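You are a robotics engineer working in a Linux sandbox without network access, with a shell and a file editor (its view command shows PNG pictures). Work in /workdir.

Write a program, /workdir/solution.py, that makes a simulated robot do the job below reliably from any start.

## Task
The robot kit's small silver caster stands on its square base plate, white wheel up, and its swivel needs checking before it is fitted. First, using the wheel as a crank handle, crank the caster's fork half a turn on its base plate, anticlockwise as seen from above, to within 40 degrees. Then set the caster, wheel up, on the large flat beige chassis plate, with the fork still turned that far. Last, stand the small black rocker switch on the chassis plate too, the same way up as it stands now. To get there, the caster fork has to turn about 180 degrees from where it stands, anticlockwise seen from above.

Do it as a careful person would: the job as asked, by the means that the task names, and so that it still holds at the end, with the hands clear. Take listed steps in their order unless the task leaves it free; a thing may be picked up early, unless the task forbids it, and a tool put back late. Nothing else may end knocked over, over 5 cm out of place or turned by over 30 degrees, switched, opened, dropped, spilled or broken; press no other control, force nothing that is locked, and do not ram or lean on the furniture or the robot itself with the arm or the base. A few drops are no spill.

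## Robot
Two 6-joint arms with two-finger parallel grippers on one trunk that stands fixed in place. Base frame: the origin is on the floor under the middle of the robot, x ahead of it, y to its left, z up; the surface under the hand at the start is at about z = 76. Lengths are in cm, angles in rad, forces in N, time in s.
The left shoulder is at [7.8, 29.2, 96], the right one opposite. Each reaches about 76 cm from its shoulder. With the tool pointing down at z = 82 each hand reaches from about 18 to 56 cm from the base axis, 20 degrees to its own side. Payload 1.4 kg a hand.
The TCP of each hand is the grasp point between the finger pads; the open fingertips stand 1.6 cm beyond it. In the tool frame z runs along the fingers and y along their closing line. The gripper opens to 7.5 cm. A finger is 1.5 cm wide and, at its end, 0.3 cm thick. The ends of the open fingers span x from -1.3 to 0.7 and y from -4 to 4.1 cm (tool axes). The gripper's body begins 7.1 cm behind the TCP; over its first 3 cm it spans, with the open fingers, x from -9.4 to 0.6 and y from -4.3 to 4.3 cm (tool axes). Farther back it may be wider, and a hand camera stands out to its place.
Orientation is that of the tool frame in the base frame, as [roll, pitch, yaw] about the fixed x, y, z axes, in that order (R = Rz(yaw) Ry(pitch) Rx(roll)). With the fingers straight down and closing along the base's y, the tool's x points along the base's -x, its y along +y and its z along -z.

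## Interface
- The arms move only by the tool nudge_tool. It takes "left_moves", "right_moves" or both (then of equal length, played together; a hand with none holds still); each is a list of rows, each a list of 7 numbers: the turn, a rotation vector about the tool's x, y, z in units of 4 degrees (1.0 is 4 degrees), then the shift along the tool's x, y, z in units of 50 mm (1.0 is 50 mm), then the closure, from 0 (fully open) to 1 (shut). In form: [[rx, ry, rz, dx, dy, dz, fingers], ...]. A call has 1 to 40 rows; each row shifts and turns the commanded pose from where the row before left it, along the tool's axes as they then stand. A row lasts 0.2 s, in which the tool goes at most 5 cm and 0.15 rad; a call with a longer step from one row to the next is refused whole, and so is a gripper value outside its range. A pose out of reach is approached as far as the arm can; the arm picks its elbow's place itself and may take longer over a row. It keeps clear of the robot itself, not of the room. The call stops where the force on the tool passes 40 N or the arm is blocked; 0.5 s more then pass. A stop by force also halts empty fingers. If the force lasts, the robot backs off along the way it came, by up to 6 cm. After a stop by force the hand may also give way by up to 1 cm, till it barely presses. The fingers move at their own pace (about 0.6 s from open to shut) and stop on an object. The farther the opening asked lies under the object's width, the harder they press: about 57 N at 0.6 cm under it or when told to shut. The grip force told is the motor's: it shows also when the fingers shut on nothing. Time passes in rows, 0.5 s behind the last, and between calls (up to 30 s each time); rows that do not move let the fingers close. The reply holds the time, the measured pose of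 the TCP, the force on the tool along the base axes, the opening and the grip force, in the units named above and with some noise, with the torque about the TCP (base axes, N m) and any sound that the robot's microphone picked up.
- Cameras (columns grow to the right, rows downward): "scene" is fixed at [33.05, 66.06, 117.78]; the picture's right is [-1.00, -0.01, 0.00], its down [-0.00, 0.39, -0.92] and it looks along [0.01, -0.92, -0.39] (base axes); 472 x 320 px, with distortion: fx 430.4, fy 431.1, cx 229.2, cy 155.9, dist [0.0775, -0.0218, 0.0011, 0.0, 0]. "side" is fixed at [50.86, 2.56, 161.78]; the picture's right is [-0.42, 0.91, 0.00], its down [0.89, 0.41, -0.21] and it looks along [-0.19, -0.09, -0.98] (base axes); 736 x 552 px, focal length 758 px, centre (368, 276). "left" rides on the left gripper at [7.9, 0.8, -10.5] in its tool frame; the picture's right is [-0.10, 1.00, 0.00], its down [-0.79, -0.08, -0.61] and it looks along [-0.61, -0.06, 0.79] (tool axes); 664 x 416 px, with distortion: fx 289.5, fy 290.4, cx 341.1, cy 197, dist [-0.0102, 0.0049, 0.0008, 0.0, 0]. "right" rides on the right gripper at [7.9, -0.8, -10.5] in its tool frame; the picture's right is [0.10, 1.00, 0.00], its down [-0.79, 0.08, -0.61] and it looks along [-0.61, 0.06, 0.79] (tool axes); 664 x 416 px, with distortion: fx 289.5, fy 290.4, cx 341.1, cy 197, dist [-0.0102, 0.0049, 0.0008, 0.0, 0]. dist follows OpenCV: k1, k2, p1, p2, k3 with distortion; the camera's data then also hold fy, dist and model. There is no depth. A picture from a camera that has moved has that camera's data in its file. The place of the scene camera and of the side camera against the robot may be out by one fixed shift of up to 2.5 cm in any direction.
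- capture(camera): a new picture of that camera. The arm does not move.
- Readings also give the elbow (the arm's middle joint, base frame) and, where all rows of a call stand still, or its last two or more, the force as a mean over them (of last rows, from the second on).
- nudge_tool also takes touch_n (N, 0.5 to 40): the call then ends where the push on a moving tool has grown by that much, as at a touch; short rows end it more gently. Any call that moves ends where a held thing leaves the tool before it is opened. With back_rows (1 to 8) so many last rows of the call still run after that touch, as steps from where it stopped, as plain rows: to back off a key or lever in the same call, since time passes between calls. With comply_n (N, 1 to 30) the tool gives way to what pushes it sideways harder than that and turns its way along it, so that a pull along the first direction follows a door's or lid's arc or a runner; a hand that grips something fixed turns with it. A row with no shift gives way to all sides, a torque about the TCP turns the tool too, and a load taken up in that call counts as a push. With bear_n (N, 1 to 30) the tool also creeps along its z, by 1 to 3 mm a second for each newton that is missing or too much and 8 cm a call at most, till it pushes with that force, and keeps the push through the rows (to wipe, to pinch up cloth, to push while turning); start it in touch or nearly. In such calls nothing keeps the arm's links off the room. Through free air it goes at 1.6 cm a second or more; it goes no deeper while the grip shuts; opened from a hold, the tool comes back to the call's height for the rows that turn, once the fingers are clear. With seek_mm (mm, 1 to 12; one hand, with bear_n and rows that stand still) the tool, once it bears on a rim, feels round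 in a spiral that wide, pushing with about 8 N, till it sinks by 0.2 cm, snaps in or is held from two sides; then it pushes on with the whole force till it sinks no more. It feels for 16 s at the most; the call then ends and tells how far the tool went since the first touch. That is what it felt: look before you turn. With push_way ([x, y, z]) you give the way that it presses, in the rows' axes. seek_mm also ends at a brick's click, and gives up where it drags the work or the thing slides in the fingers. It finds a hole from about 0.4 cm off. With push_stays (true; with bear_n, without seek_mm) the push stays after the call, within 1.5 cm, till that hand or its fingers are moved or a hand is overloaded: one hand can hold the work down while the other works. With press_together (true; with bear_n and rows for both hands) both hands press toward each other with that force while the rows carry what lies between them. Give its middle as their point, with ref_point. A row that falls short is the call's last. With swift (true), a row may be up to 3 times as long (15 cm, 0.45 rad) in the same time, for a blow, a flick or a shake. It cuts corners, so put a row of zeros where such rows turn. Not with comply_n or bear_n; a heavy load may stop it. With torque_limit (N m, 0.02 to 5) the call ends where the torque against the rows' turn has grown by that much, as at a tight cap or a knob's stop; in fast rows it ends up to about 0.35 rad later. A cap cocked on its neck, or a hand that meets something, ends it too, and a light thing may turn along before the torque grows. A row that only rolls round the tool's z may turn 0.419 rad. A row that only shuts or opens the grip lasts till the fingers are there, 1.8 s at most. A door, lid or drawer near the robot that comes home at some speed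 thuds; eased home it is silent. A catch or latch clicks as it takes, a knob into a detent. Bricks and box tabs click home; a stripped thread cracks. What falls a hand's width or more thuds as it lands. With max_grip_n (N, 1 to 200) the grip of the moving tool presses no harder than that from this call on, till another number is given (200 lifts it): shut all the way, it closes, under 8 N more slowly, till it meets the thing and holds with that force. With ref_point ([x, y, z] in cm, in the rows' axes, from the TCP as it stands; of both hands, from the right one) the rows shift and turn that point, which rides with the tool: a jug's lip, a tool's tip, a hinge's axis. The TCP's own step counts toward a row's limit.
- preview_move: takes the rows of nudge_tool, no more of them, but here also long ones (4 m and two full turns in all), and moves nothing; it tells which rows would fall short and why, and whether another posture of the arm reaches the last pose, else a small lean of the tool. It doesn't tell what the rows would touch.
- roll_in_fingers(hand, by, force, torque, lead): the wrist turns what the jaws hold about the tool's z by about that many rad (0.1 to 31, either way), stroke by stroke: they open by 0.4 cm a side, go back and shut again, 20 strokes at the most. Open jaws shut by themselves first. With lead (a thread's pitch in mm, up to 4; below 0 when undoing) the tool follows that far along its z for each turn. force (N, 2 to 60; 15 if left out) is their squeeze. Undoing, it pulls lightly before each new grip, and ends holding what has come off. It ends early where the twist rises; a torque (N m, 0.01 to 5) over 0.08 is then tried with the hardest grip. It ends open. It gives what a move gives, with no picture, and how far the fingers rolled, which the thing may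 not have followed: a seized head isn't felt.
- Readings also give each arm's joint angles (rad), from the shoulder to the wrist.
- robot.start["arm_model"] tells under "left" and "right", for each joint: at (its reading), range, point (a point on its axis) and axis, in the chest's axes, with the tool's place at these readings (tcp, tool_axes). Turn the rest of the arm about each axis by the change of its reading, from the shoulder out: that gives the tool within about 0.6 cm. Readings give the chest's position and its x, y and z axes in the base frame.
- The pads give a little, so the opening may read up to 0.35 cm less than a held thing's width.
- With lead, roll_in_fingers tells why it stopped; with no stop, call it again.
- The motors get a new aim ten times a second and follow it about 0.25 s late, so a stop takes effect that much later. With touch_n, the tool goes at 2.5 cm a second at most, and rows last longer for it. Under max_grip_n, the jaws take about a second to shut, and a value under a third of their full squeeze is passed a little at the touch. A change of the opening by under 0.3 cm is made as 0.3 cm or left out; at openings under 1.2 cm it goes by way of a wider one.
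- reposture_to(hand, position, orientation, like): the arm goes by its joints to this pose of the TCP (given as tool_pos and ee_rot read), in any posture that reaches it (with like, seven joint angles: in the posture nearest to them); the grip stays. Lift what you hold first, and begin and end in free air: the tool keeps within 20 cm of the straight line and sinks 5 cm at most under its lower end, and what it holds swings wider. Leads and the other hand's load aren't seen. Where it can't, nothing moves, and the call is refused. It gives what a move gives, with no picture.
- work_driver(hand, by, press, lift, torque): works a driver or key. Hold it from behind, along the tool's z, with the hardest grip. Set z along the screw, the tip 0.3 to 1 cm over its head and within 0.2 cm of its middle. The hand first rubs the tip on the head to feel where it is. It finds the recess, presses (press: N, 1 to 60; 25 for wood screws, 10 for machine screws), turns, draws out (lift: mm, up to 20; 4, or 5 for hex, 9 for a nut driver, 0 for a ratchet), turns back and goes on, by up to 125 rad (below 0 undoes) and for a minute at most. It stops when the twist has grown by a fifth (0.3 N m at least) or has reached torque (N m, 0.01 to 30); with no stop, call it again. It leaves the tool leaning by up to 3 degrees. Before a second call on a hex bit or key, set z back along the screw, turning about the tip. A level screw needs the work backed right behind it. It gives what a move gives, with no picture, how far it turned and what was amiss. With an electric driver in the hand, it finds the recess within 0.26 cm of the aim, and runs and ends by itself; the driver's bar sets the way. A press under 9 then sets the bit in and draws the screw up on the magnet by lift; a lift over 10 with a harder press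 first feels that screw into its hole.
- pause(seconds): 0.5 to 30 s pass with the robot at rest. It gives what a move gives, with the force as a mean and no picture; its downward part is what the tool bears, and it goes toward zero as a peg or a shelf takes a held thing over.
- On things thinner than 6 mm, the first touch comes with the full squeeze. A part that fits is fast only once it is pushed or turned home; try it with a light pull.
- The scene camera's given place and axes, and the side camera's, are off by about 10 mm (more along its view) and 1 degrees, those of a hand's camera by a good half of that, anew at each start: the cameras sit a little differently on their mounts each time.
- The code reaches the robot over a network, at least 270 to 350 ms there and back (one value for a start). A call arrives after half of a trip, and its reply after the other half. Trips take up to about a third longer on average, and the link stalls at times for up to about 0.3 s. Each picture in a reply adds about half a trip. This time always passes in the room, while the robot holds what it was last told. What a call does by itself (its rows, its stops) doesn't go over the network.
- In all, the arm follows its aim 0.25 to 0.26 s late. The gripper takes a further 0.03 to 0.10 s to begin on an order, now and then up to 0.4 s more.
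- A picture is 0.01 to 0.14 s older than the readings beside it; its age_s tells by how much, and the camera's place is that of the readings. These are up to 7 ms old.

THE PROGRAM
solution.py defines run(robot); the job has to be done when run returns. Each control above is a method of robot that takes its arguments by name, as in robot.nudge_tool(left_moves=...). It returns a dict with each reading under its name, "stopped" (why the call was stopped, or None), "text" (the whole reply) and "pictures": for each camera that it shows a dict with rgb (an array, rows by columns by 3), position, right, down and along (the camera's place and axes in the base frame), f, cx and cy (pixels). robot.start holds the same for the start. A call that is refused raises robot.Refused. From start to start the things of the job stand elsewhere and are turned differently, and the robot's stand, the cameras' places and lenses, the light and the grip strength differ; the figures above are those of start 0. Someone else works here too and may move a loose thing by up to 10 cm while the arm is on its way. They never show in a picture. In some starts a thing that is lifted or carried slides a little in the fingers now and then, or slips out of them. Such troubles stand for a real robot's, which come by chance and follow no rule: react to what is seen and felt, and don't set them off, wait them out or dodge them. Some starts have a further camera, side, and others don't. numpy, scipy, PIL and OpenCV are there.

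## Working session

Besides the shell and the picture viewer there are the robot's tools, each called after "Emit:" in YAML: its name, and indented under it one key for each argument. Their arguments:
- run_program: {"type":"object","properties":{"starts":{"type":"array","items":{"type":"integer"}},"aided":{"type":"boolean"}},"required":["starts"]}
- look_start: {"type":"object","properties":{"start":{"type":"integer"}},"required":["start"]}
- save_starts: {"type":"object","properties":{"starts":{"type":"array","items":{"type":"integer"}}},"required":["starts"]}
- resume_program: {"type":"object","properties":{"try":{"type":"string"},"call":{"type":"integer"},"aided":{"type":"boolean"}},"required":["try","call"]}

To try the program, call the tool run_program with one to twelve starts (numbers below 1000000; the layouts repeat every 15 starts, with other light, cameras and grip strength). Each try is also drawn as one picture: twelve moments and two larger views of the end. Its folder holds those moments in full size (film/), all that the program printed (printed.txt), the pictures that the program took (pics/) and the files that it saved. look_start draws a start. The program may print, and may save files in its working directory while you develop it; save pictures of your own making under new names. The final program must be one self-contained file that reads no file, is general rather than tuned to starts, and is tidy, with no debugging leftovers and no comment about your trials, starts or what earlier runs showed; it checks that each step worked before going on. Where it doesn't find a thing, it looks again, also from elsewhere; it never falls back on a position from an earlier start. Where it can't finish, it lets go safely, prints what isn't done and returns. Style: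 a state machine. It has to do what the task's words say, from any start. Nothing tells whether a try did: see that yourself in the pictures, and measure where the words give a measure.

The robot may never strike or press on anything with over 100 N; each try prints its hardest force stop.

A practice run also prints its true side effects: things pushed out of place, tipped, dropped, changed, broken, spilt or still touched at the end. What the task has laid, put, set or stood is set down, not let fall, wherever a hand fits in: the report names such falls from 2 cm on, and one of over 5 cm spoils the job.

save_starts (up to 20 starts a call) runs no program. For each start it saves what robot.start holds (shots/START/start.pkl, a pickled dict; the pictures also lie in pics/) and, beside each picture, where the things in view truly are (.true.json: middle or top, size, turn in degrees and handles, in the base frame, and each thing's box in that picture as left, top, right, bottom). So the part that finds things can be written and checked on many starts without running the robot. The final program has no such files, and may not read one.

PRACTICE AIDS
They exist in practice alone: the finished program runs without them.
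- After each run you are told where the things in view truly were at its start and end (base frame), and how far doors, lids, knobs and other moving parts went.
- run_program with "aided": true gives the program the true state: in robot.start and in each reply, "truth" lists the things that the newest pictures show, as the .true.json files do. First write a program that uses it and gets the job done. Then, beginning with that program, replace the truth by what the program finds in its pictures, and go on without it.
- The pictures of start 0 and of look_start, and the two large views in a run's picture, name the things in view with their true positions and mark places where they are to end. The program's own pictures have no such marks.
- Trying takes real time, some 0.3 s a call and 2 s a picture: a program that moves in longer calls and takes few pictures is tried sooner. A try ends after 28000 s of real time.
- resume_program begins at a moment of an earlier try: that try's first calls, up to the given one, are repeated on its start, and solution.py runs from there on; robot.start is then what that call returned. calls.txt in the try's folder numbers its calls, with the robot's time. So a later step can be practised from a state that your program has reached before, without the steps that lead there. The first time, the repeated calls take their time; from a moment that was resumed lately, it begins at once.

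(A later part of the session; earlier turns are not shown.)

```bash
cd /workdir; cat > summ.py <<'E'
import pickle,json,glob,sys
for s in map(int,sys.argv[1:]):
    d=pickle.load(open(f'shots/{s}/start.pkl','rb'))
    th={}
    for f in glob.glob(f'shots/{s}/pics/*.true.json'):
        for t in json.load(open(f))['things']: th[t['name']]=t
    print(s,list(d['pictures']), 'L',d['left_tool_pos'],d['left_ee_rot'],'R',d['right_tool_pos'],d['right_ee_rot'],d['chest position'])
    for n in ['caster','caster fork','caster wheel','chassis plate','rocker switch','rocker']:
        t=th.get(n)
        if t: print('   ',n,{k:v for k,v in t.items() if k in('centre','size','yaw','axis','now','foot_top_z')})
    print('    others',[(n,t['centre'][:2]) for n,t in th.items() if n not in ['caster','caster fork','caster wheel','chassis plate','rocker switch','rocker']])
    for c in ('scene','side'):
        if c in d['pictures']:
            p=d['pictures'][c]; print('    ',c,p['position'],p['along'],p['f'],p['rgb'].shape)
    p=d['pictures']['left']; print('     left',p['f'],p['rgb'].shape,p['cx'],p['cy'])
E
python3 summ.py $(seq 0 19)
```

```text
0 ['scene', 'right', 'left', 'side'] L [28.3, 17.74, 100.01] [3.134, 0.0, 3.138] R [32.57, -7.32, 93.09] [-3.136, 0.003, -3.138] [0.01, -0.0, 95.99]
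    caster {'centre': [41.3, 8.1, 76.1], 'size': [3.4, 3.7, 0.3], 'yaw': -110.0, 'foot_top_z': [76.0, 76.3]}
    caster fork {'centre': [41.4, 8.0, 76.7], 'axis': [0.0, 0.0, 1.0], 'now': -0.0}
    caster wheel {'centre': [42.5, 7.2, 78.0], 'axis': [-0.6, -0.8, 0.0], 'now': 0.0}
    chassis plate {'centre': [45.4, -6.9, 76.1], 'size': [20.5, 14.6, 0.3], 'yaw': -71.0, 'foot_top_z': [76.0, 76.3]}
    rocker switch {'centre': [49.5, 9.6, 76.7], 'size': [1.6, 1.1, 1.4], 'yaw': 26.0, 'foot_top_z': [76.0, 77.4]}
    rocker {'centre': [49.5, 9.6, 77.5], 'axis': [-0.45, 0.9, 0.0], 'now': 11.0}
    others [('wire offcut', [66.2, -8.8]), ('steel parts dish', [65.0, -8.5]), ('test key', [65.6, 10.6]), ('cross screwdriver', [70.0, 4.5]), ('sprung contact', [65.0, 16.2]), ('soldering tile', [66.5, -26.5]), ('cell tester', [67.5, 13.2])]
     scene [ 33.05  66.06 117.78] [ 0.0105 -0.9214 -0.3885] 430.4 (320, 472, 3)
     side [ 50.86   2.56 161.78] [-0.1941 -0.0887 -0.977 ] 758.3 (552, 736, 3)
     left 289.5 (416, 664, 3) 341.1 197.0
1 ['scene', 'right', 'left', 'side'] L [29.84, 55.68, 93.12] [3.126, 0.0, -3.137] R [32.65, -6.44, 93.11] [3.134, -0.002, -3.138] [0.01, 0.01, 96.01]
    caster {'centre': [50.6, 21.1, 76.1], 'size': [3.4, 3.7, 0.3], 'yaw': -104.0, 'foot_top_z': [76.0, 76.3]}
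    caster fork {'centre': [50.7, 21.0, 76.7], 'axis': [0.0, 0.0, 1.0], 'now': -0.0}
    caster wheel {'centre': [51.9, 20.3, 78.0], 'axis': [-0.52, -0.86, 0.0], 'now': 0.0}
    chassis plate {'centre': [56.5, -19.6, 76.1], 'size': [20.5, 14.6, 0.3], 'yaw': -78.0, 'foot_top_z': [76.0, 76.3]}
    rocker switch {'centre': [46.8, 2.8, 76.7], 'size': [1.6, 1.1, 1.4], 'yaw': -122.0, 'foot_top_z': [76.0, 77.4]}
    rocker {'centre': [46.8, 2.8, 77.5], 'axis': [0.85, -0.52, 0.0], 'now': 11.0}
    others []
     scene [ 89.97 -65.52 108.95] [-0.5917  0.7343 -0.3327] 404.8 (320, 472, 3)
     side [ 56.33  10.13 182.93] [-0.1428 -0.1475 -0.9787] 758.3 (552, 736, 3)
     left 289.5 (416, 664, 3) 341.1 197.0
2 ['scene', 'right', 'left', 'side'] L [32.85, 21.95, 98.22] [-3.131, 0.007, 3.141] R [32.17, -7.91, 93.07] [-3.133, -0.009, -3.136] [0.01, 0.01, 96.01]
    caster {'centre': [59.0, 14.1, 76.1], 'size': [3.4, 3.7, 0.3], 'yaw': 70.0, 'foot_top_z': [76.0, 76.3]}
    caster fork {'centre': [58.9, 14.2, 76.7], 'axis': [0.0, 0.0, 1.0], 'now': -0.0}
    caster wheel {'centre': [57.8, 15.0, 78.0], 'axis': [0.6, 0.8, 0.0], 'now': 0.0}
    chassis plate {'centre': [46.2, -17.8, 76.1], 'size': [20.5, 14.6, 0.3], 'yaw': 27.0, 'foot_top_z': [76.0, 76.3]}
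    rocker switch {'centre': [49.3, 12.2, 76.7], 'size': [1.6, 1.1, 1.4], 'yaw': -148.0, 'foot_top_z': [76.0, 77.4]}
    rocker {'centre': [49.3, 12.2, 77.5], 'axis': [0.53, -0.85, 0.0], 'now': 11.0}
    others [('wire offcut', [71.2, -8.8]), ('steel parts dish', [70.0, -8.5]), ('sprung contact', [70.0, 16.2]), ('battery clip', [69.0, 31.2]), ('battery lead', [68.6, 34.8]), ('test key', [70.6, 10.6])]
     scene [102.85 -37.46 119.17] [-0.7627  0.4542 -0.4604] 414.0 (320, 472, 3)
     side [ 59.56 -11.69 164.37] [-0.2165  0.1174 -0.9692] 669.2 (552, 736, 3)
     left 289.5 (416, 664, 3) 341.1 197.0
3 ['scene', 'right', 'left', 'side'] L [32.87, 5.19, 93.22] [-3.129, 0.0, 3.138] R [30.2, -25.33, 98.69] [3.133, 0.0, -3.14] [-0.0, -0.01, 96.0]
    caster {'centre': [50.4, -8.9, 76.1], 'size': [3.4, 3.7, 0.3], 'yaw': -125.0, 'foot_top_z': [76.0, 76.3]}
    caster fork {'centre': [50.5, -9.0, 76.7], 'axis': [0.0, 0.0, 1.0], 'now': -0.0}
    caster wheel {'centre': [51.3, -10.1, 78.0], 'axis': [-0.79, -0.61, 0.0], 'now': 0.0}
    chassis plate {'centre': [47.0, -19.6, 76.1], 'size': [20.5, 14.6, 0.3], 'yaw': -1.0, 'foot_top_z': [76.0, 76.3]}
    rocker switch {'centre': [52.6, -3.2, 76.7], 'size': [1.6, 1.1, 1.4], 'yaw': 15.0, 'foot_top_z': [76.0, 77.4]}
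    rocker {'centre': [52.6, -3.2, 77.5], 'axis': [-0.26, 0.97, 0.0], 'now': 11.0}
    others [('sprung contact', [70.0, 11.2]), ('test key', [70.6, 5.6]), ('cell tester', [72.5, 8.2]), ('wire offcut', [70.0, -13.5]), ('pliers', [51.8, -56.7]), ('cross screwdriver', [75.0, -0.5]), ('steel parts dish', [70.0, -13.5])]
     scene [105.39   3.93 109.01] [-0.9244 -0.2498 -0.2882] 430.4 (320, 472, 3)
     side [ 20.03  -8.25 157.7 ] [ 0.2987 -0.0592 -0.9525] 758.3 (552, 736, 3)
     left 289.5 (416, 664, 3) 341.1 197.0
4 ['scene', 'right', 'left', 'side'] L [26.8, 45.21, 100.55] [3.133, -0.002, -3.14] R [28.81, -16.92, 99.53] [3.131, 0.003, 3.14] [-0.01, -0.01, 95.99]
    caster {'centre': [42.3, 6.0, 76.1], 'size': [3.4, 3.7, 0.3], 'yaw': 171.0, 'foot_top_z': [76.0, 76.3]}
    caster fork {'centre': [42.2, 5.9, 76.7], 'axis': [0.0, 0.0, 1.0], 'now': -0.0}
    caster wheel {'centre': [41.6, 4.6, 78.0], 'axis': [-0.9, 0.44, 0.0], 'now': 0.0}
    chassis plate {'centre': [44.6, -20.4, 76.1], 'size': [20.5, 14.6, 0.3], 'yaw': 105.0, 'foot_top_z': [76.0, 76.3]}
    rocker switch {'centre': [48.1, 0.5, 76.7], 'size': [1.6, 1.1, 1.4], 'yaw': 136.0, 'foot_top_z': [76.0, 77.4]}
    rocker {'centre': [48.1, 0.5, 77.5], 'axis': [-0.7, -0.72, 0.0], 'now': 11.0}
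    others [('wire offcut', [65.0, -13.5]), ('steel parts dish', [65.0, -13.5]), ('red lead', [64.7, 50.8])]
     scene [ 96.7   59.51 122.26] [-0.737  -0.5755 -0.3545] 419.4 (320, 472, 3)
     side [ 69.    12.58 171.19] [-0.3783 -0.2523 -0.8906] 758.3 (552, 736, 3)
     left 289.5 (416, 664, 3) 341.1 197.0
5 ['scene', 'right', 'left', 'side'] L [26.3, 7.59, 98.69] [3.138, 0.005, 3.138] R [28.68, -16.9, 100.53] [3.133, 0.0, -3.14] [0.01, 0.01, 95.99]
    caster {'centre': [54.8, -0.8, 76.1], 'size': [3.4, 3.7, 0.3], 'yaw': -75.0, 'foot_top_z': [76.0, 76.3]}
    caster fork {'centre': [54.9, -0.8, 76.7], 'axis': [0.0, 0.0, 1.0], 'now': -0.0}
    caster wheel {'centre': [56.3, -0.9, 78.0], 'axis': [-0.03, -1.0, 0.0], 'now': 0.0}
    chassis plate {'centre': [46.2, -18.7, 76.1], 'size': [20.5, 14.6, 0.3], 'yaw': 157.0, 'foot_top_z': [76.0, 76.3]}
    rocker switch {'centre': [38.8, 10.4, 76.7], 'size': [1.6, 1.1, 1.4], 'yaw': 19.0, 'foot_top_z': [76.0, 77.4]}
    rocker {'centre': [38.8, 10.4, 77.5], 'axis': [-0.33, 0.94, 0.0], 'now': 11.0}
    others []
     scene [ 90.35 -56.24 112.68] [-0.6537  0.6542 -0.3803] 394.0 (320, 472, 3)
     side [ 63.1   -6.69 161.52] [-0.2718  0.0057 -0.9623] 758.3 (552, 736, 3)
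     left 289.5 (416, 664, 3) 341.1 197.0
6 ['scene', 'right', 'left', 'side'] L [24.72, 48.0, 99.91] [3.128, -0.004, -3.135] R [36.31, -15.07, 93.08] [3.135, -0.004, -3.138] [0.0, 0.01, 95.99]
    caster {'centre': [46.6, 11.1, 76.1], 'size': [3.4, 3.7, 0.3], 'yaw': 35.0, 'foot_top_z': [76.0, 76.3]}
    caster fork {'centre': [46.6, 11.2, 76.7], 'axis': [0.0, 0.0, 1.0], 'now': -0.0}
    caster wheel {'centre': [46.1, 12.5, 78.0], 'axis': [0.95, 0.31, 0.0], 'now': 0.0}
    chassis plate {'centre': [47.3, -11.9, 76.1], 'size': [20.5, 14.6, 0.3], 'yaw': 83.0, 'foot_top_z': [76.0, 76.3]}
    rocker switch {'centre': [47.1, 5.7, 76.7], 'size': [1.6, 1.1, 1.4], 'yaw': -70.0, 'foot_top_z': [76.0, 77.4]}
    rocker {'centre': [47.1, 5.7, 77.5], 'axis': [0.94, 0.35, 0.0], 'now': 11.0}
    others [('steel parts dish', [65.0, -8.5]), ('soldering tile', [66.5, -26.5]), ('cross screwdriver', [70.0, 4.5]), ('test key', [65.6, 10.6]), ('solder reel', [67.2, -37.6]), ('pliers', [46.8, -51.8]), ('run key', [79.0, -11.7]), ('sprung contact', [65.0, 16.2])]
     scene [ 92.98  73.08 112.49] [-0.7303 -0.6335 -0.2556] 430.4 (320, 472, 3)
     side [ 22.46  31.78 171.45] [ 0.1618 -0.4054 -0.8997] 758.3 (552, 736, 3)
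     left 289.5 (416, 664, 3) 341.1 197.0
7 ['scene', 'right', 'left', 'side'] L [28.99, 56.31, 93.27] [3.128, 0.0, 3.141] R [33.01, -5.37, 93.08] [3.142, 0.007, -3.14] [0.02, 0.01, 96.01]
    caster {'centre': [60.5, 20.8, 76.1], 'size': [3.4, 3.7, 0.3], 'yaw': 44.0, 'foot_top_z': [76.0, 76.3]}
    caster fork {'centre': [60.4, 20.9, 76.7], 'axis': [0.0, 0.0, 1.0], 'now': -0.0}
    caster wheel {'centre': [59.8, 22.1, 78.0], 'axis': [0.89, 0.46, 0.0], 'now': 0.0}
    chassis plate {'centre': [48.8, -21.4, 76.1], 'size': [20.5, 14.6, 0.3], 'yaw': -122.0, 'foot_top_z': [76.0, 76.3]}
    rocker switch {'centre': [41.9, 12.7, 76.7], 'size': [1.6, 1.1, 1.4], 'yaw': 49.0, 'foot_top_z': [76.0, 77.4]}
    rocker {'centre': [41.9, 12.7, 77.5], 'axis': [-0.76, 0.65, 0.0], 'now': 11.0}
    others [('steel parts dish', [70.0, -8.5]), ('red lead', [69.7, 55.8]), ('test key', [70.6, 10.6]), ('battery holder', [70.3, 56.3]), ('AA battery', [70.3, 46.2]), ('cross screwdriver', [75.0, 4.5])]
     scene [ -4.16 -68.72 108.23] [ 0.5892  0.7687 -0.2488] 430.4 (320, 472, 3)
     side [ 41.23  -2.1  182.89] [-0.0219 -0.0018 -0.9998] 758.3 (552, 736, 3)
     left 289.5 (416, 664, 3) 341.1 197.0
8 ['scene', 'right', 'left', 'side'] L [31.13, 12.36, 96.99] [3.138, 0.009, 3.14] R [36.04, -15.88, 93.1] [3.133, 0.0, 3.141] [0.0, -0.01, 95.99]
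    caster {'centre': [38.2, 10.2, 76.1], 'size': [3.4, 3.7, 0.3], 'yaw': 39.0, 'foot_top_z': [76.0, 76.3]}
    caster fork {'centre': [38.1, 10.3, 76.7], 'axis': [0.0, 0.0, 1.0], 'now': -0.0}
    caster wheel {'centre': [37.6, 11.6, 78.0], 'axis': [0.92, 0.38, 0.0], 'now': 0.0}
    chassis plate {'centre': [41.9, -13.6, 76.1], 'size': [20.5, 14.6, 0.3], 'yaw': -120.0, 'foot_top_z': [76.0, 76.3]}
    rocker switch {'centre': [51.6, 1.2, 76.7], 'size': [1.6, 1.1, 1.4], 'yaw': 110.0, 'foot_top_z': [76.0, 77.4]}
    rocker {'centre': [51.6, 1.2, 77.5], 'axis': [-0.94, -0.35, 0.0], 'now': 11.0}
    others [('wire offcut', [66.2, -8.8]), ('steel parts dish', [65.0, -8.5]), ('soldering tile', [66.5, -26.5]), ('sprung contact', [65.0, 16.2]), ('test key', [65.6, 10.6]), ('pliers', [46.8, -51.8]), ('solder reel', [67.2, -37.6]), ('cell tester', [67.5, 13.2])]
     scene [ 94.97 -38.79 113.21] [-0.7979  0.4568 -0.3933] 418.1 (320, 472, 3)
     side [ 14.89 -13.18 161.77] [ 0.1957  0.207  -0.9586] 758.3 (552, 736, 3)
     left 289.5 (416, 664, 3) 341.1 197.0
9 ['scene', 'right', 'left', 'side'] L [26.4, 45.75, 101.41] [3.129, -0.002, -3.138] R [30.19, -14.22, 98.61] [3.136, -0.002, 3.14] [0.01, 0.01, 96.0]
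    caster {'centre': [50.1, 7.3, 76.1], 'size': [3.4, 3.7, 0.3], 'yaw': -96.0, 'foot_top_z': [76.0, 76.3]}
    caster fork {'centre': [50.2, 7.2, 76.7], 'axis': [0.0, 0.0, 1.0], 'now': -0.0}
    caster wheel {'centre': [51.5, 6.7, 78.0], 'axis': [-0.39, -0.92, 0.0], 'now': 0.0}
    chassis plate {'centre': [53.0, -12.7, 76.1], 'size': [20.5, 14.6, 0.3], 'yaw': -90.0, 'foot_top_z': [76.0, 76.3]}
    rocker switch {'centre': [43.8, -4.9, 76.7], 'size': [1.6, 1.1, 1.4], 'yaw': 144.0, 'foot_top_z': [76.0, 77.4]}
    rocker {'centre': [43.8, -4.9, 77.5], 'axis': [-0.59, -0.81, 0.0], 'now': 11.0}
    others []
     scene [ 85.59 -51.53 123.04] [-0.5775  0.6154 -0.5364] 403.7 (320, 472, 3)
     side [ 54.28  32.73 171.76] [-0.1508 -0.398  -0.9049] 758.3 (552, 736, 3)
     left 289.5 (416, 664, 3) 341.1 197.0
10 ['scene', 'right', 'left', 'side'] L [22.53, 50.0, 102.3] [3.129, -0.002, -3.138] R [26.77, -6.52, 98.98] [3.126, 0.017, -3.138] [-0.02, -0.01, 96.0]
    caster {'centre': [45.8, 21.8, 76.1], 'size': [3.4, 3.7, 0.3], 'yaw': -121.0, 'foot_top_z': [76.0, 76.3]}
    caster fork {'centre': [45.9, 21.7, 76.7], 'axis': [0.0, 0.0, 1.0], 'now': -0.0}
    caster wheel {'centre': [46.8, 20.7, 78.0], 'axis': [-0.74, -0.67, 0.0], 'now': 0.0}
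    chassis plate {'centre': [42.1, -14.6, 76.1], 'size': [20.5, 14.6, 0.3], 'yaw': 108.0, 'foot_top_z': [76.0, 76.3]}
    rocker switch {'centre': [40.0, 6.9, 76.7], 'size': [1.6, 1.1, 1.4], 'yaw': 32.0, 'foot_top_z': [76.0, 77.4]}
    rocker {'centre': [40.0, 6.9, 77.5], 'axis': [-0.53, 0.85, 0.0], 'now': 11.0}
    others [('steel parts dish', [65.0, -8.5])]
     scene [ 82.41  77.96 117.59] [-0.6178 -0.7131 -0.3315] 430.4 (320, 472, 3)
     side [ 47.08 -14.78 172.51] [-0.1452  0.1291 -0.9809] 704.3 (552, 736, 3)
     left 289.5 (416, 664, 3) 341.1 197.0
11 ['scene', 'right', 'left', 'side'] L [29.5, 15.73, 98.29] [3.138, 0.002, 3.138] R [29.63, -15.24, 100.86] [3.135, 0.0, 3.141] [0.01, -0.01, 95.99]
    caster {'centre': [37.1, 11.9, 76.1], 'size': [3.4, 3.7, 0.3], 'yaw': 168.0, 'foot_top_z': [76.0, 76.3]}
    caster fork {'centre': [37.0, 11.8, 76.7], 'axis': [0.0, 0.0, 1.0], 'now': -0.0}
    caster wheel {'centre': [36.4, 10.6, 78.0], 'axis': [-0.87, 0.49, 0.0], 'now': 0.0}
    chassis plate {'centre': [45.4, -20.3, 76.1], 'size': [20.5, 14.6, 0.3], 'yaw': 178.0, 'foot_top_z': [76.0, 76.3]}
    rocker switch {'centre': [35.9, -5.2, 76.7], 'size': [1.6, 1.1, 1.4], 'yaw': 65.0, 'foot_top_z': [76.0, 77.4]}
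    rocker {'centre': [35.9, -5.2, 77.5], 'axis': [-0.91, 0.41, 0.0], 'now': 11.0}
    others [('sprung contact', [65.0, 11.2]), ('wire offcut', [66.2, -13.8]), ('battery clip', [64.0, 26.2]), ('steel parts dish', [65.0, -13.5]), ('test key', [65.6, 5.6]), ('battery lead', [63.6, 29.8]), ('cell tester', [67.5, 8.2]), ('ribbon end', [67.7, 22.2])]
     scene [107.28  -5.28 108.33] [-0.9591 -0.053  -0.2781] 430.4 (320, 472, 3)
     side [ 44.29   1.26 166.2 ] [-0.207  -0.109  -0.9722] 758.3 (552, 736, 3)
     left 289.5 (416, 664, 3) 341.1 197.0
12 ['scene', 'right', 'left', 'side'] L [35.49, 17.05, 93.06] [-3.138, -0.004, 3.14] R [25.86, -8.38, 101.28] [3.134, -0.002, 3.141] [0.02, -0.01, 96.01]
    caster {'centre': [66.0, 5.7, 76.1], 'size': [3.4, 3.7, 0.3], 'yaw': 88.0, 'foot_top_z': [76.0, 76.3]}
    caster fork {'centre': [65.9, 5.7, 76.7], 'axis': [0.0, 0.0, 1.0], 'now': -0.0}
    caster wheel {'centre': [64.6, 6.2, 78.0], 'axis': [0.32, 0.95, 0.0], 'now': 0.0}
    chassis plate {'centre': [57.4, -8.5, 76.1], 'size': [20.5, 14.6, 0.3], 'yaw': -86.0, 'foot_top_z': [76.0, 76.3]}
    rocker switch {'centre': [44.0, -3.2, 76.7], 'size': [1.6, 1.1, 1.4], 'yaw': -89.0, 'foot_top_z': [76.0, 77.4]}
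    rocker {'centre': [44.0, -3.2, 77.5], 'axis': [1.0, 0.02, 0.0], 'now': 11.0}
    others [('sprung contact', [75.0, 16.2]), ('test key', [75.6, 10.6])]
     scene [100.67  37.62 115.59] [-0.7311 -0.5529 -0.3998] 430.4 (320, 472, 3)
     side [ 46.76   6.18 164.34] [-0.0514 -0.0777 -0.9956] 758.3 (552, 736, 3)
     left 289.5 (416, 664, 3) 341.1 197.0
13 ['scene', 'right', 'left', 'side'] L [23.39, 49.17, 102.06] [3.13, -0.005, -3.14] R [32.14, -8.66, 93.12] [3.133, 0.002, -3.138] [-0.0, 0.01, 96.01]
    caster {'centre': [53.0, 16.8, 76.1], 'size': [3.4, 3.7, 0.3], 'yaw': -120.0, 'foot_top_z': [76.0, 76.3]}
    caster fork {'centre': [53.1, 16.7, 76.7], 'axis': [0.0, 0.0, 1.0], 'now': -0.0}
    caster wheel {'centre': [54.0, 15.7, 78.0], 'axis': [-0.73, -0.68, 0.0], 'now': 0.0}
    chassis plate {'centre': [50.4, -11.3, 76.1], 'size': [20.5, 14.6, 0.3], 'yaw': -72.0, 'foot_top_z': [76.0, 76.3]}
    rocker switch {'centre': [42.0, 9.4, 76.7], 'size': [1.6, 1.1, 1.4], 'yaw': 7.0, 'foot_top_z': [76.0, 77.4]}
    rocker {'centre': [42.0, 9.4, 77.5], 'axis': [-0.12, 0.99, 0.0], 'now': 11.0}
    others [('wire offcut', [68.8, -13.2]), ('steel parts dish', [70.0, -13.5]), ('test key', [70.6, 5.6])]
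     scene [ 79.2   85.61 112.05] [-0.5313 -0.8065 -0.2592] 430.4 (320, 472, 3)
     side [ 67.87  19.47 172.06] [-0.2679 -0.2306 -0.9354] 758.3 (552, 736, 3)
     left 289.5 (416, 664, 3) 341.1 197.0
14 ['scene', 'right', 'left', 'side'] L [24.07, 48.61, 97.07] [3.129, -0.003, -3.14] R [32.16, -9.1, 93.07] [-3.136, 0.005, -3.136] [-0.0, -0.0, 95.97]
    caster {'centre': [50.5, 17.9, 76.1], 'size': [3.4, 3.7, 0.3], 'yaw': -171.0, 'foot_top_z': [76.0, 76.3]}
    caster fork {'centre': [50.5, 17.7, 76.7], 'axis': [0.0, 0.0, 1.0], 'now': -0.0}
    caster wheel {'centre': [50.3, 16.4, 78.0], 'axis': [-0.99, 0.14, 0.0], 'now': 0.0}
    chassis plate {'centre': [53.7, -14.2, 76.1], 'size': [20.5, 14.6, 0.3], 'yaw': -24.0, 'foot_top_z': [76.0, 76.3]}
    rocker switch {'centre': [51.4, 4.3, 76.7], 'size': [1.6, 1.1, 1.4], 'yaw': -173.0, 'foot_top_z': [76.0, 77.4]}
    rocker {'centre': [51.4, 4.3, 77.5], 'axis': [0.12, -0.99, 0.0], 'now': 11.0}
    others []
     scene [111.6   56.32 122.  ] [-0.7876 -0.4953 -0.3667] 403.7 (320, 472, 3)
     side [ 78.63   1.87 169.95] [-0.3937 -0.0456 -0.9181] 758.3 (552, 736, 3)
     left 289.5 (416, 664, 3) 341.1 197.0
15 ['scene', 'right', 'left', 'side'] L [33.43, 21.08, 98.41] [3.136, 0.0, -3.141] R [26.6, -6.28, 97.03] [-3.138, 0.005, -3.138] [0.01, 0.0, 96.01]
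    caster {'centre': [41.3, 8.1, 76.1], 'size': [3.4, 3.7, 0.3], 'yaw': -110.0, 'foot_top_z': [76.0, 76.3]}
    caster fork {'centre': [41.4, 8.0, 76.7], 'axis': [0.0, 0.0, 1.0], 'now': -0.0}
    caster wheel {'centre': [42.5, 7.2, 78.0], 'axis': [-0.6, -0.8, 0.0], 'now': 0.0}
    chassis plate {'centre': [45.4, -6.9, 76.1], 'size': [20.5, 14.6, 0.3], 'yaw': -71.0, 'foot_top_z': [76.0, 76.3]}
    rocker switch {'centre': [49.5, 9.6, 76.7], 'size': [1.6, 1.1, 1.4], 'yaw': 26.0, 'foot_top_z': [76.0, 77.4]}
    rocker {'centre': [49.5, 9.6, 77.5], 'axis': [-0.45, 0.9, 0.0], 'now': 11.0}
    others [('sprung contact', [65.0, 16.2]), ('battery clip', [64.0, 31.2]), ('test key', [65.6, 10.6]), ('battery lead', [63.6, 34.8]), ('cell tester', [67.5, 13.2]), ('ribbon end', [67.8, 28.7]), ('barrel plug', [66.4, 37.5]), ('steel parts dish', [65.0, -8.5]), ('ribbon span', [70.6, 27.8])]
     scene [ 42.65 -70.05 106.35] [-0.066   0.9631 -0.2608] 430.4 (320, 472, 3)
     side [ 15.98  17.16 159.73] [ 0.2766 -0.2441 -0.9294] 758.3 (552, 736, 3)
     left 289.5 (416, 664, 3) 341.1 197.0
16 ['scene', 'right', 'left', 'side'] L [24.11, 48.61, 100.41] [3.128, -0.002, -3.136] R [26.07, -8.13, 98.4] [-3.141, 0.003, -3.138] [-0.02, 0.0, 96.01]
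    caster {'centre': [50.6, 21.1, 76.1], 'size': [3.4, 3.7, 0.3], 'yaw': -104.0, 'foot_top_z': [76.0, 76.3]}
    caster fork {'centre': [50.7, 21.0, 76.7], 'axis': [0.0, 0.0, 1.0], 'now': -0.0}
    caster wheel {'centre': [51.9, 20.3, 78.0], 'axis': [-0.52, -0.86, 0.0], 'now': 0.0}
    chassis plate {'centre': [56.5, -19.6, 76.1], 'size': [20.5, 14.6, 0.3], 'yaw': -78.0, 'foot_top_z': [76.0, 76.3]}
    rocker switch {'centre': [46.8, 2.8, 76.7], 'size': [1.6, 1.1, 1.4], 'yaw': -122.0, 'foot_top_z': [76.0, 77.4]}
    rocker {'centre': [46.8, 2.8, 77.5], 'axis': [0.85, -0.52, 0.0], 'now': 11.0}
    others []
     scene [108.92  62.3  121.32] [-0.7534 -0.5515 -0.3581] 386.9 (320, 472, 3)
     side [ 65.7   33.74 174.48] [-0.2356 -0.3741 -0.897 ] 758.3 (552, 736, 3)
     left 289.5 (416, 664, 3) 341.1 197.0
17 ['scene', 'right', 'left', 'side'] L [37.04, 21.85, 95.28] [-3.133, 0.008, -3.141] R [31.32, -10.67, 93.12] [3.141, -0.01, -3.136] [0.01, 0.0, 96.0]
    caster {'centre': [59.0, 14.1, 76.1], 'size': [3.4, 3.7, 0.3], 'yaw': 70.0, 'foot_top_z': [76.0, 76.3]}
    caster fork {'centre': [58.9, 14.2, 76.7], 'axis': [0.0, 0.0, 1.0], 'now': -0.0}
    caster wheel {'centre': [57.8, 15.0, 78.0], 'axis': [0.6, 0.8, 0.0], 'now': 0.0}
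    chassis plate {'centre': [46.1, -17.8, 76.1], 'size': [20.5, 14.6, 0.3], 'yaw': 27.0, 'foot_top_z': [76.0, 76.3]}
    rocker switch {'centre': [49.3, 12.2, 76.7], 'size': [1.6, 1.1, 1.4], 'yaw': -148.0, 'foot_top_z': [76.0, 77.4]}
    rocker {'centre': [49.3, 12.2, 77.5], 'axis': [0.53, -0.85, 0.0], 'now': 11.0}
    others [('sprung contact', [70.0, 16.2]), ('battery clip', [69.0, 31.2]), ('battery lead', [68.6, 34.8]), ('test key', [70.6, 10.6]), ('ribbon end', [72.8, 28.7]), ('cell tester', [72.5, 13.2]), ('barrel plug', [71.4, 37.5]), ('wire offcut', [70.0, -8.5]), ('steel parts dish', [70.0, -8.5])]
     scene [ 56.8  -71.35 120.43] [-0.2413  0.8472 -0.4733] 381.3 (320, 472, 3)
     side [ 49.05  24.07 161.45] [-0.1261 -0.347  -0.9293] 692.2 (552, 736, 3)
     left 289.5 (416, 664, 3) 341.1 197.0
18 ['scene', 'right', 'left', 'side'] L [32.34, 7.82, 95.23] [-3.133, -0.002, 3.138] R [37.63, -28.21, 93.03] [3.134, 0.002, -3.141] [0.01, 0.02, 95.99]
    caster {'centre': [50.4, -8.9, 76.1], 'size': [3.4, 3.7, 0.3], 'yaw': -125.0, 'foot_top_z': [76.0, 76.3]}
    caster fork {'centre': [50.5, -9.0, 76.7], 'axis': [0.0, 0.0, 1.0], 'now': -0.0}
    caster wheel {'centre': [51.3, -10.1, 78.0], 'axis': [-0.79, -0.61, 0.0], 'now': 0.0}
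    chassis plate {'centre': [47.0, -19.6, 76.1], 'size': [20.5, 14.6, 0.3], 'yaw': -1.0, 'foot_top_z': [76.0, 76.3]}
    rocker switch {'centre': [52.6, -3.2, 76.7], 'size': [1.6, 1.1, 1.4], 'yaw': 15.0, 'foot_top_z': [76.0, 77.4]}
    rocker {'centre': [52.6, -3.2, 77.5], 'axis': [-0.26, 0.97, 0.0], 'now': 11.0}
    others [('pliers', [51.8, -56.8]), ('soldering tile', [71.5, -31.5]), ('wire offcut', [71.2, -13.8]), ('steel parts dish', [70.0, -13.5]), ('solder reel', [72.2, -42.6]), ('sprung contact', [70.0, 11.2]), ('test key', [70.6, 5.6]), ('cell tester', [72.5, 8.2])]
     scene [ 46.75 -78.27 104.75] [-0.0909  0.9667 -0.2394] 430.4 (320, 472, 3)
     side [ 29.21 -18.07 159.87] [ 0.1718  0.1253 -0.9771] 758.3 (552, 736, 3)
     left 289.5 (416, 664, 3) 341.1 197.0
19 ['scene', 'right', 'left', 'side'] L [26.85, 45.22, 100.15] [3.131, 0.0, -3.14] R [30.43, -13.77, 96.68] [3.131, 0.003, 3.14] [-0.01, 0.0, 96.01]
    caster {'centre': [42.3, 6.0, 76.1], 'size': [3.4, 3.7, 0.3], 'yaw': 171.0, 'foot_top_z': [76.0, 76.3]}
    caster fork {'centre': [42.2, 5.9, 76.7], 'axis': [0.0, 0.0, 1.0], 'now': -0.0}
    caster wheel {'centre': [41.6, 4.6, 78.0], 'axis': [-0.9, 0.44, 0.0], 'now': 0.0}
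    chassis plate {'centre': [44.6, -20.4, 76.1], 'size': [20.5, 14.6, 0.3], 'yaw': 105.0, 'foot_top_z': [76.0, 76.3]}
    rocker switch {'centre': [48.1, 0.5, 76.7], 'size': [1.6, 1.1, 1.4], 'yaw': 136.0, 'foot_top_z': [76.0, 77.4]}
    rocker {'centre': [48.1, 0.5, 77.5], 'axis': [-0.7, -0.72, 0.0], 'now': 11.0}
    others [('steel parts dish', [65.0, -13.5]), ('test key', [65.6, 5.6]), ('soldering tile', [66.5, -31.5]), ('red lead', [64.7, 50.8]), ('AA battery', [65.3, 45.5])]
     scene [104.41  48.17 123.49] [-0.8078 -0.4545 -0.3754] 403.2 (320, 472, 3)
     side [ 28.49  16.83 177.12] [ 0.0688 -0.2862 -0.9557] 758.3 (552, 736, 3)
     left 289.5 (416, 664, 3) 341.1 197.0
```

```bash
cd /workdir; cat > mont.py <<'E'
import pickle,sys,cv2,numpy as np
cam=sys.argv[1]; out=sys.argv[2]
ims=[]
for s in map(int,sys.argv[3:]):
    d=pickle.load(open(f'shots/{s}/start.pkl','rb'))
    im=d['pictures'][cam]['rgb'][:,:,::-1].copy()
    cv2.putText(im,str(s),(5,25),0,0.9,(0,255,0),2)
    ims.append(im)
while len(ims)%3: ims.append(ims[0]*0)
cv2.imwrite(out,np.vstack([np.hstack(ims[i:i+3]) for i in range(0,len(ims),3)]))
E
mkdir -p v; python3 mont.py side v/a.png 0 1 2 3 4 5; python3 mont.py side v/b.png 6 7 8 9 10 11;  python3 mont.py right v/c.png 0 1 2 3 4 5 6 7 8; python3 mont.py scene v/d.png $(seq 0 14)
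```

```text
(no output)
```

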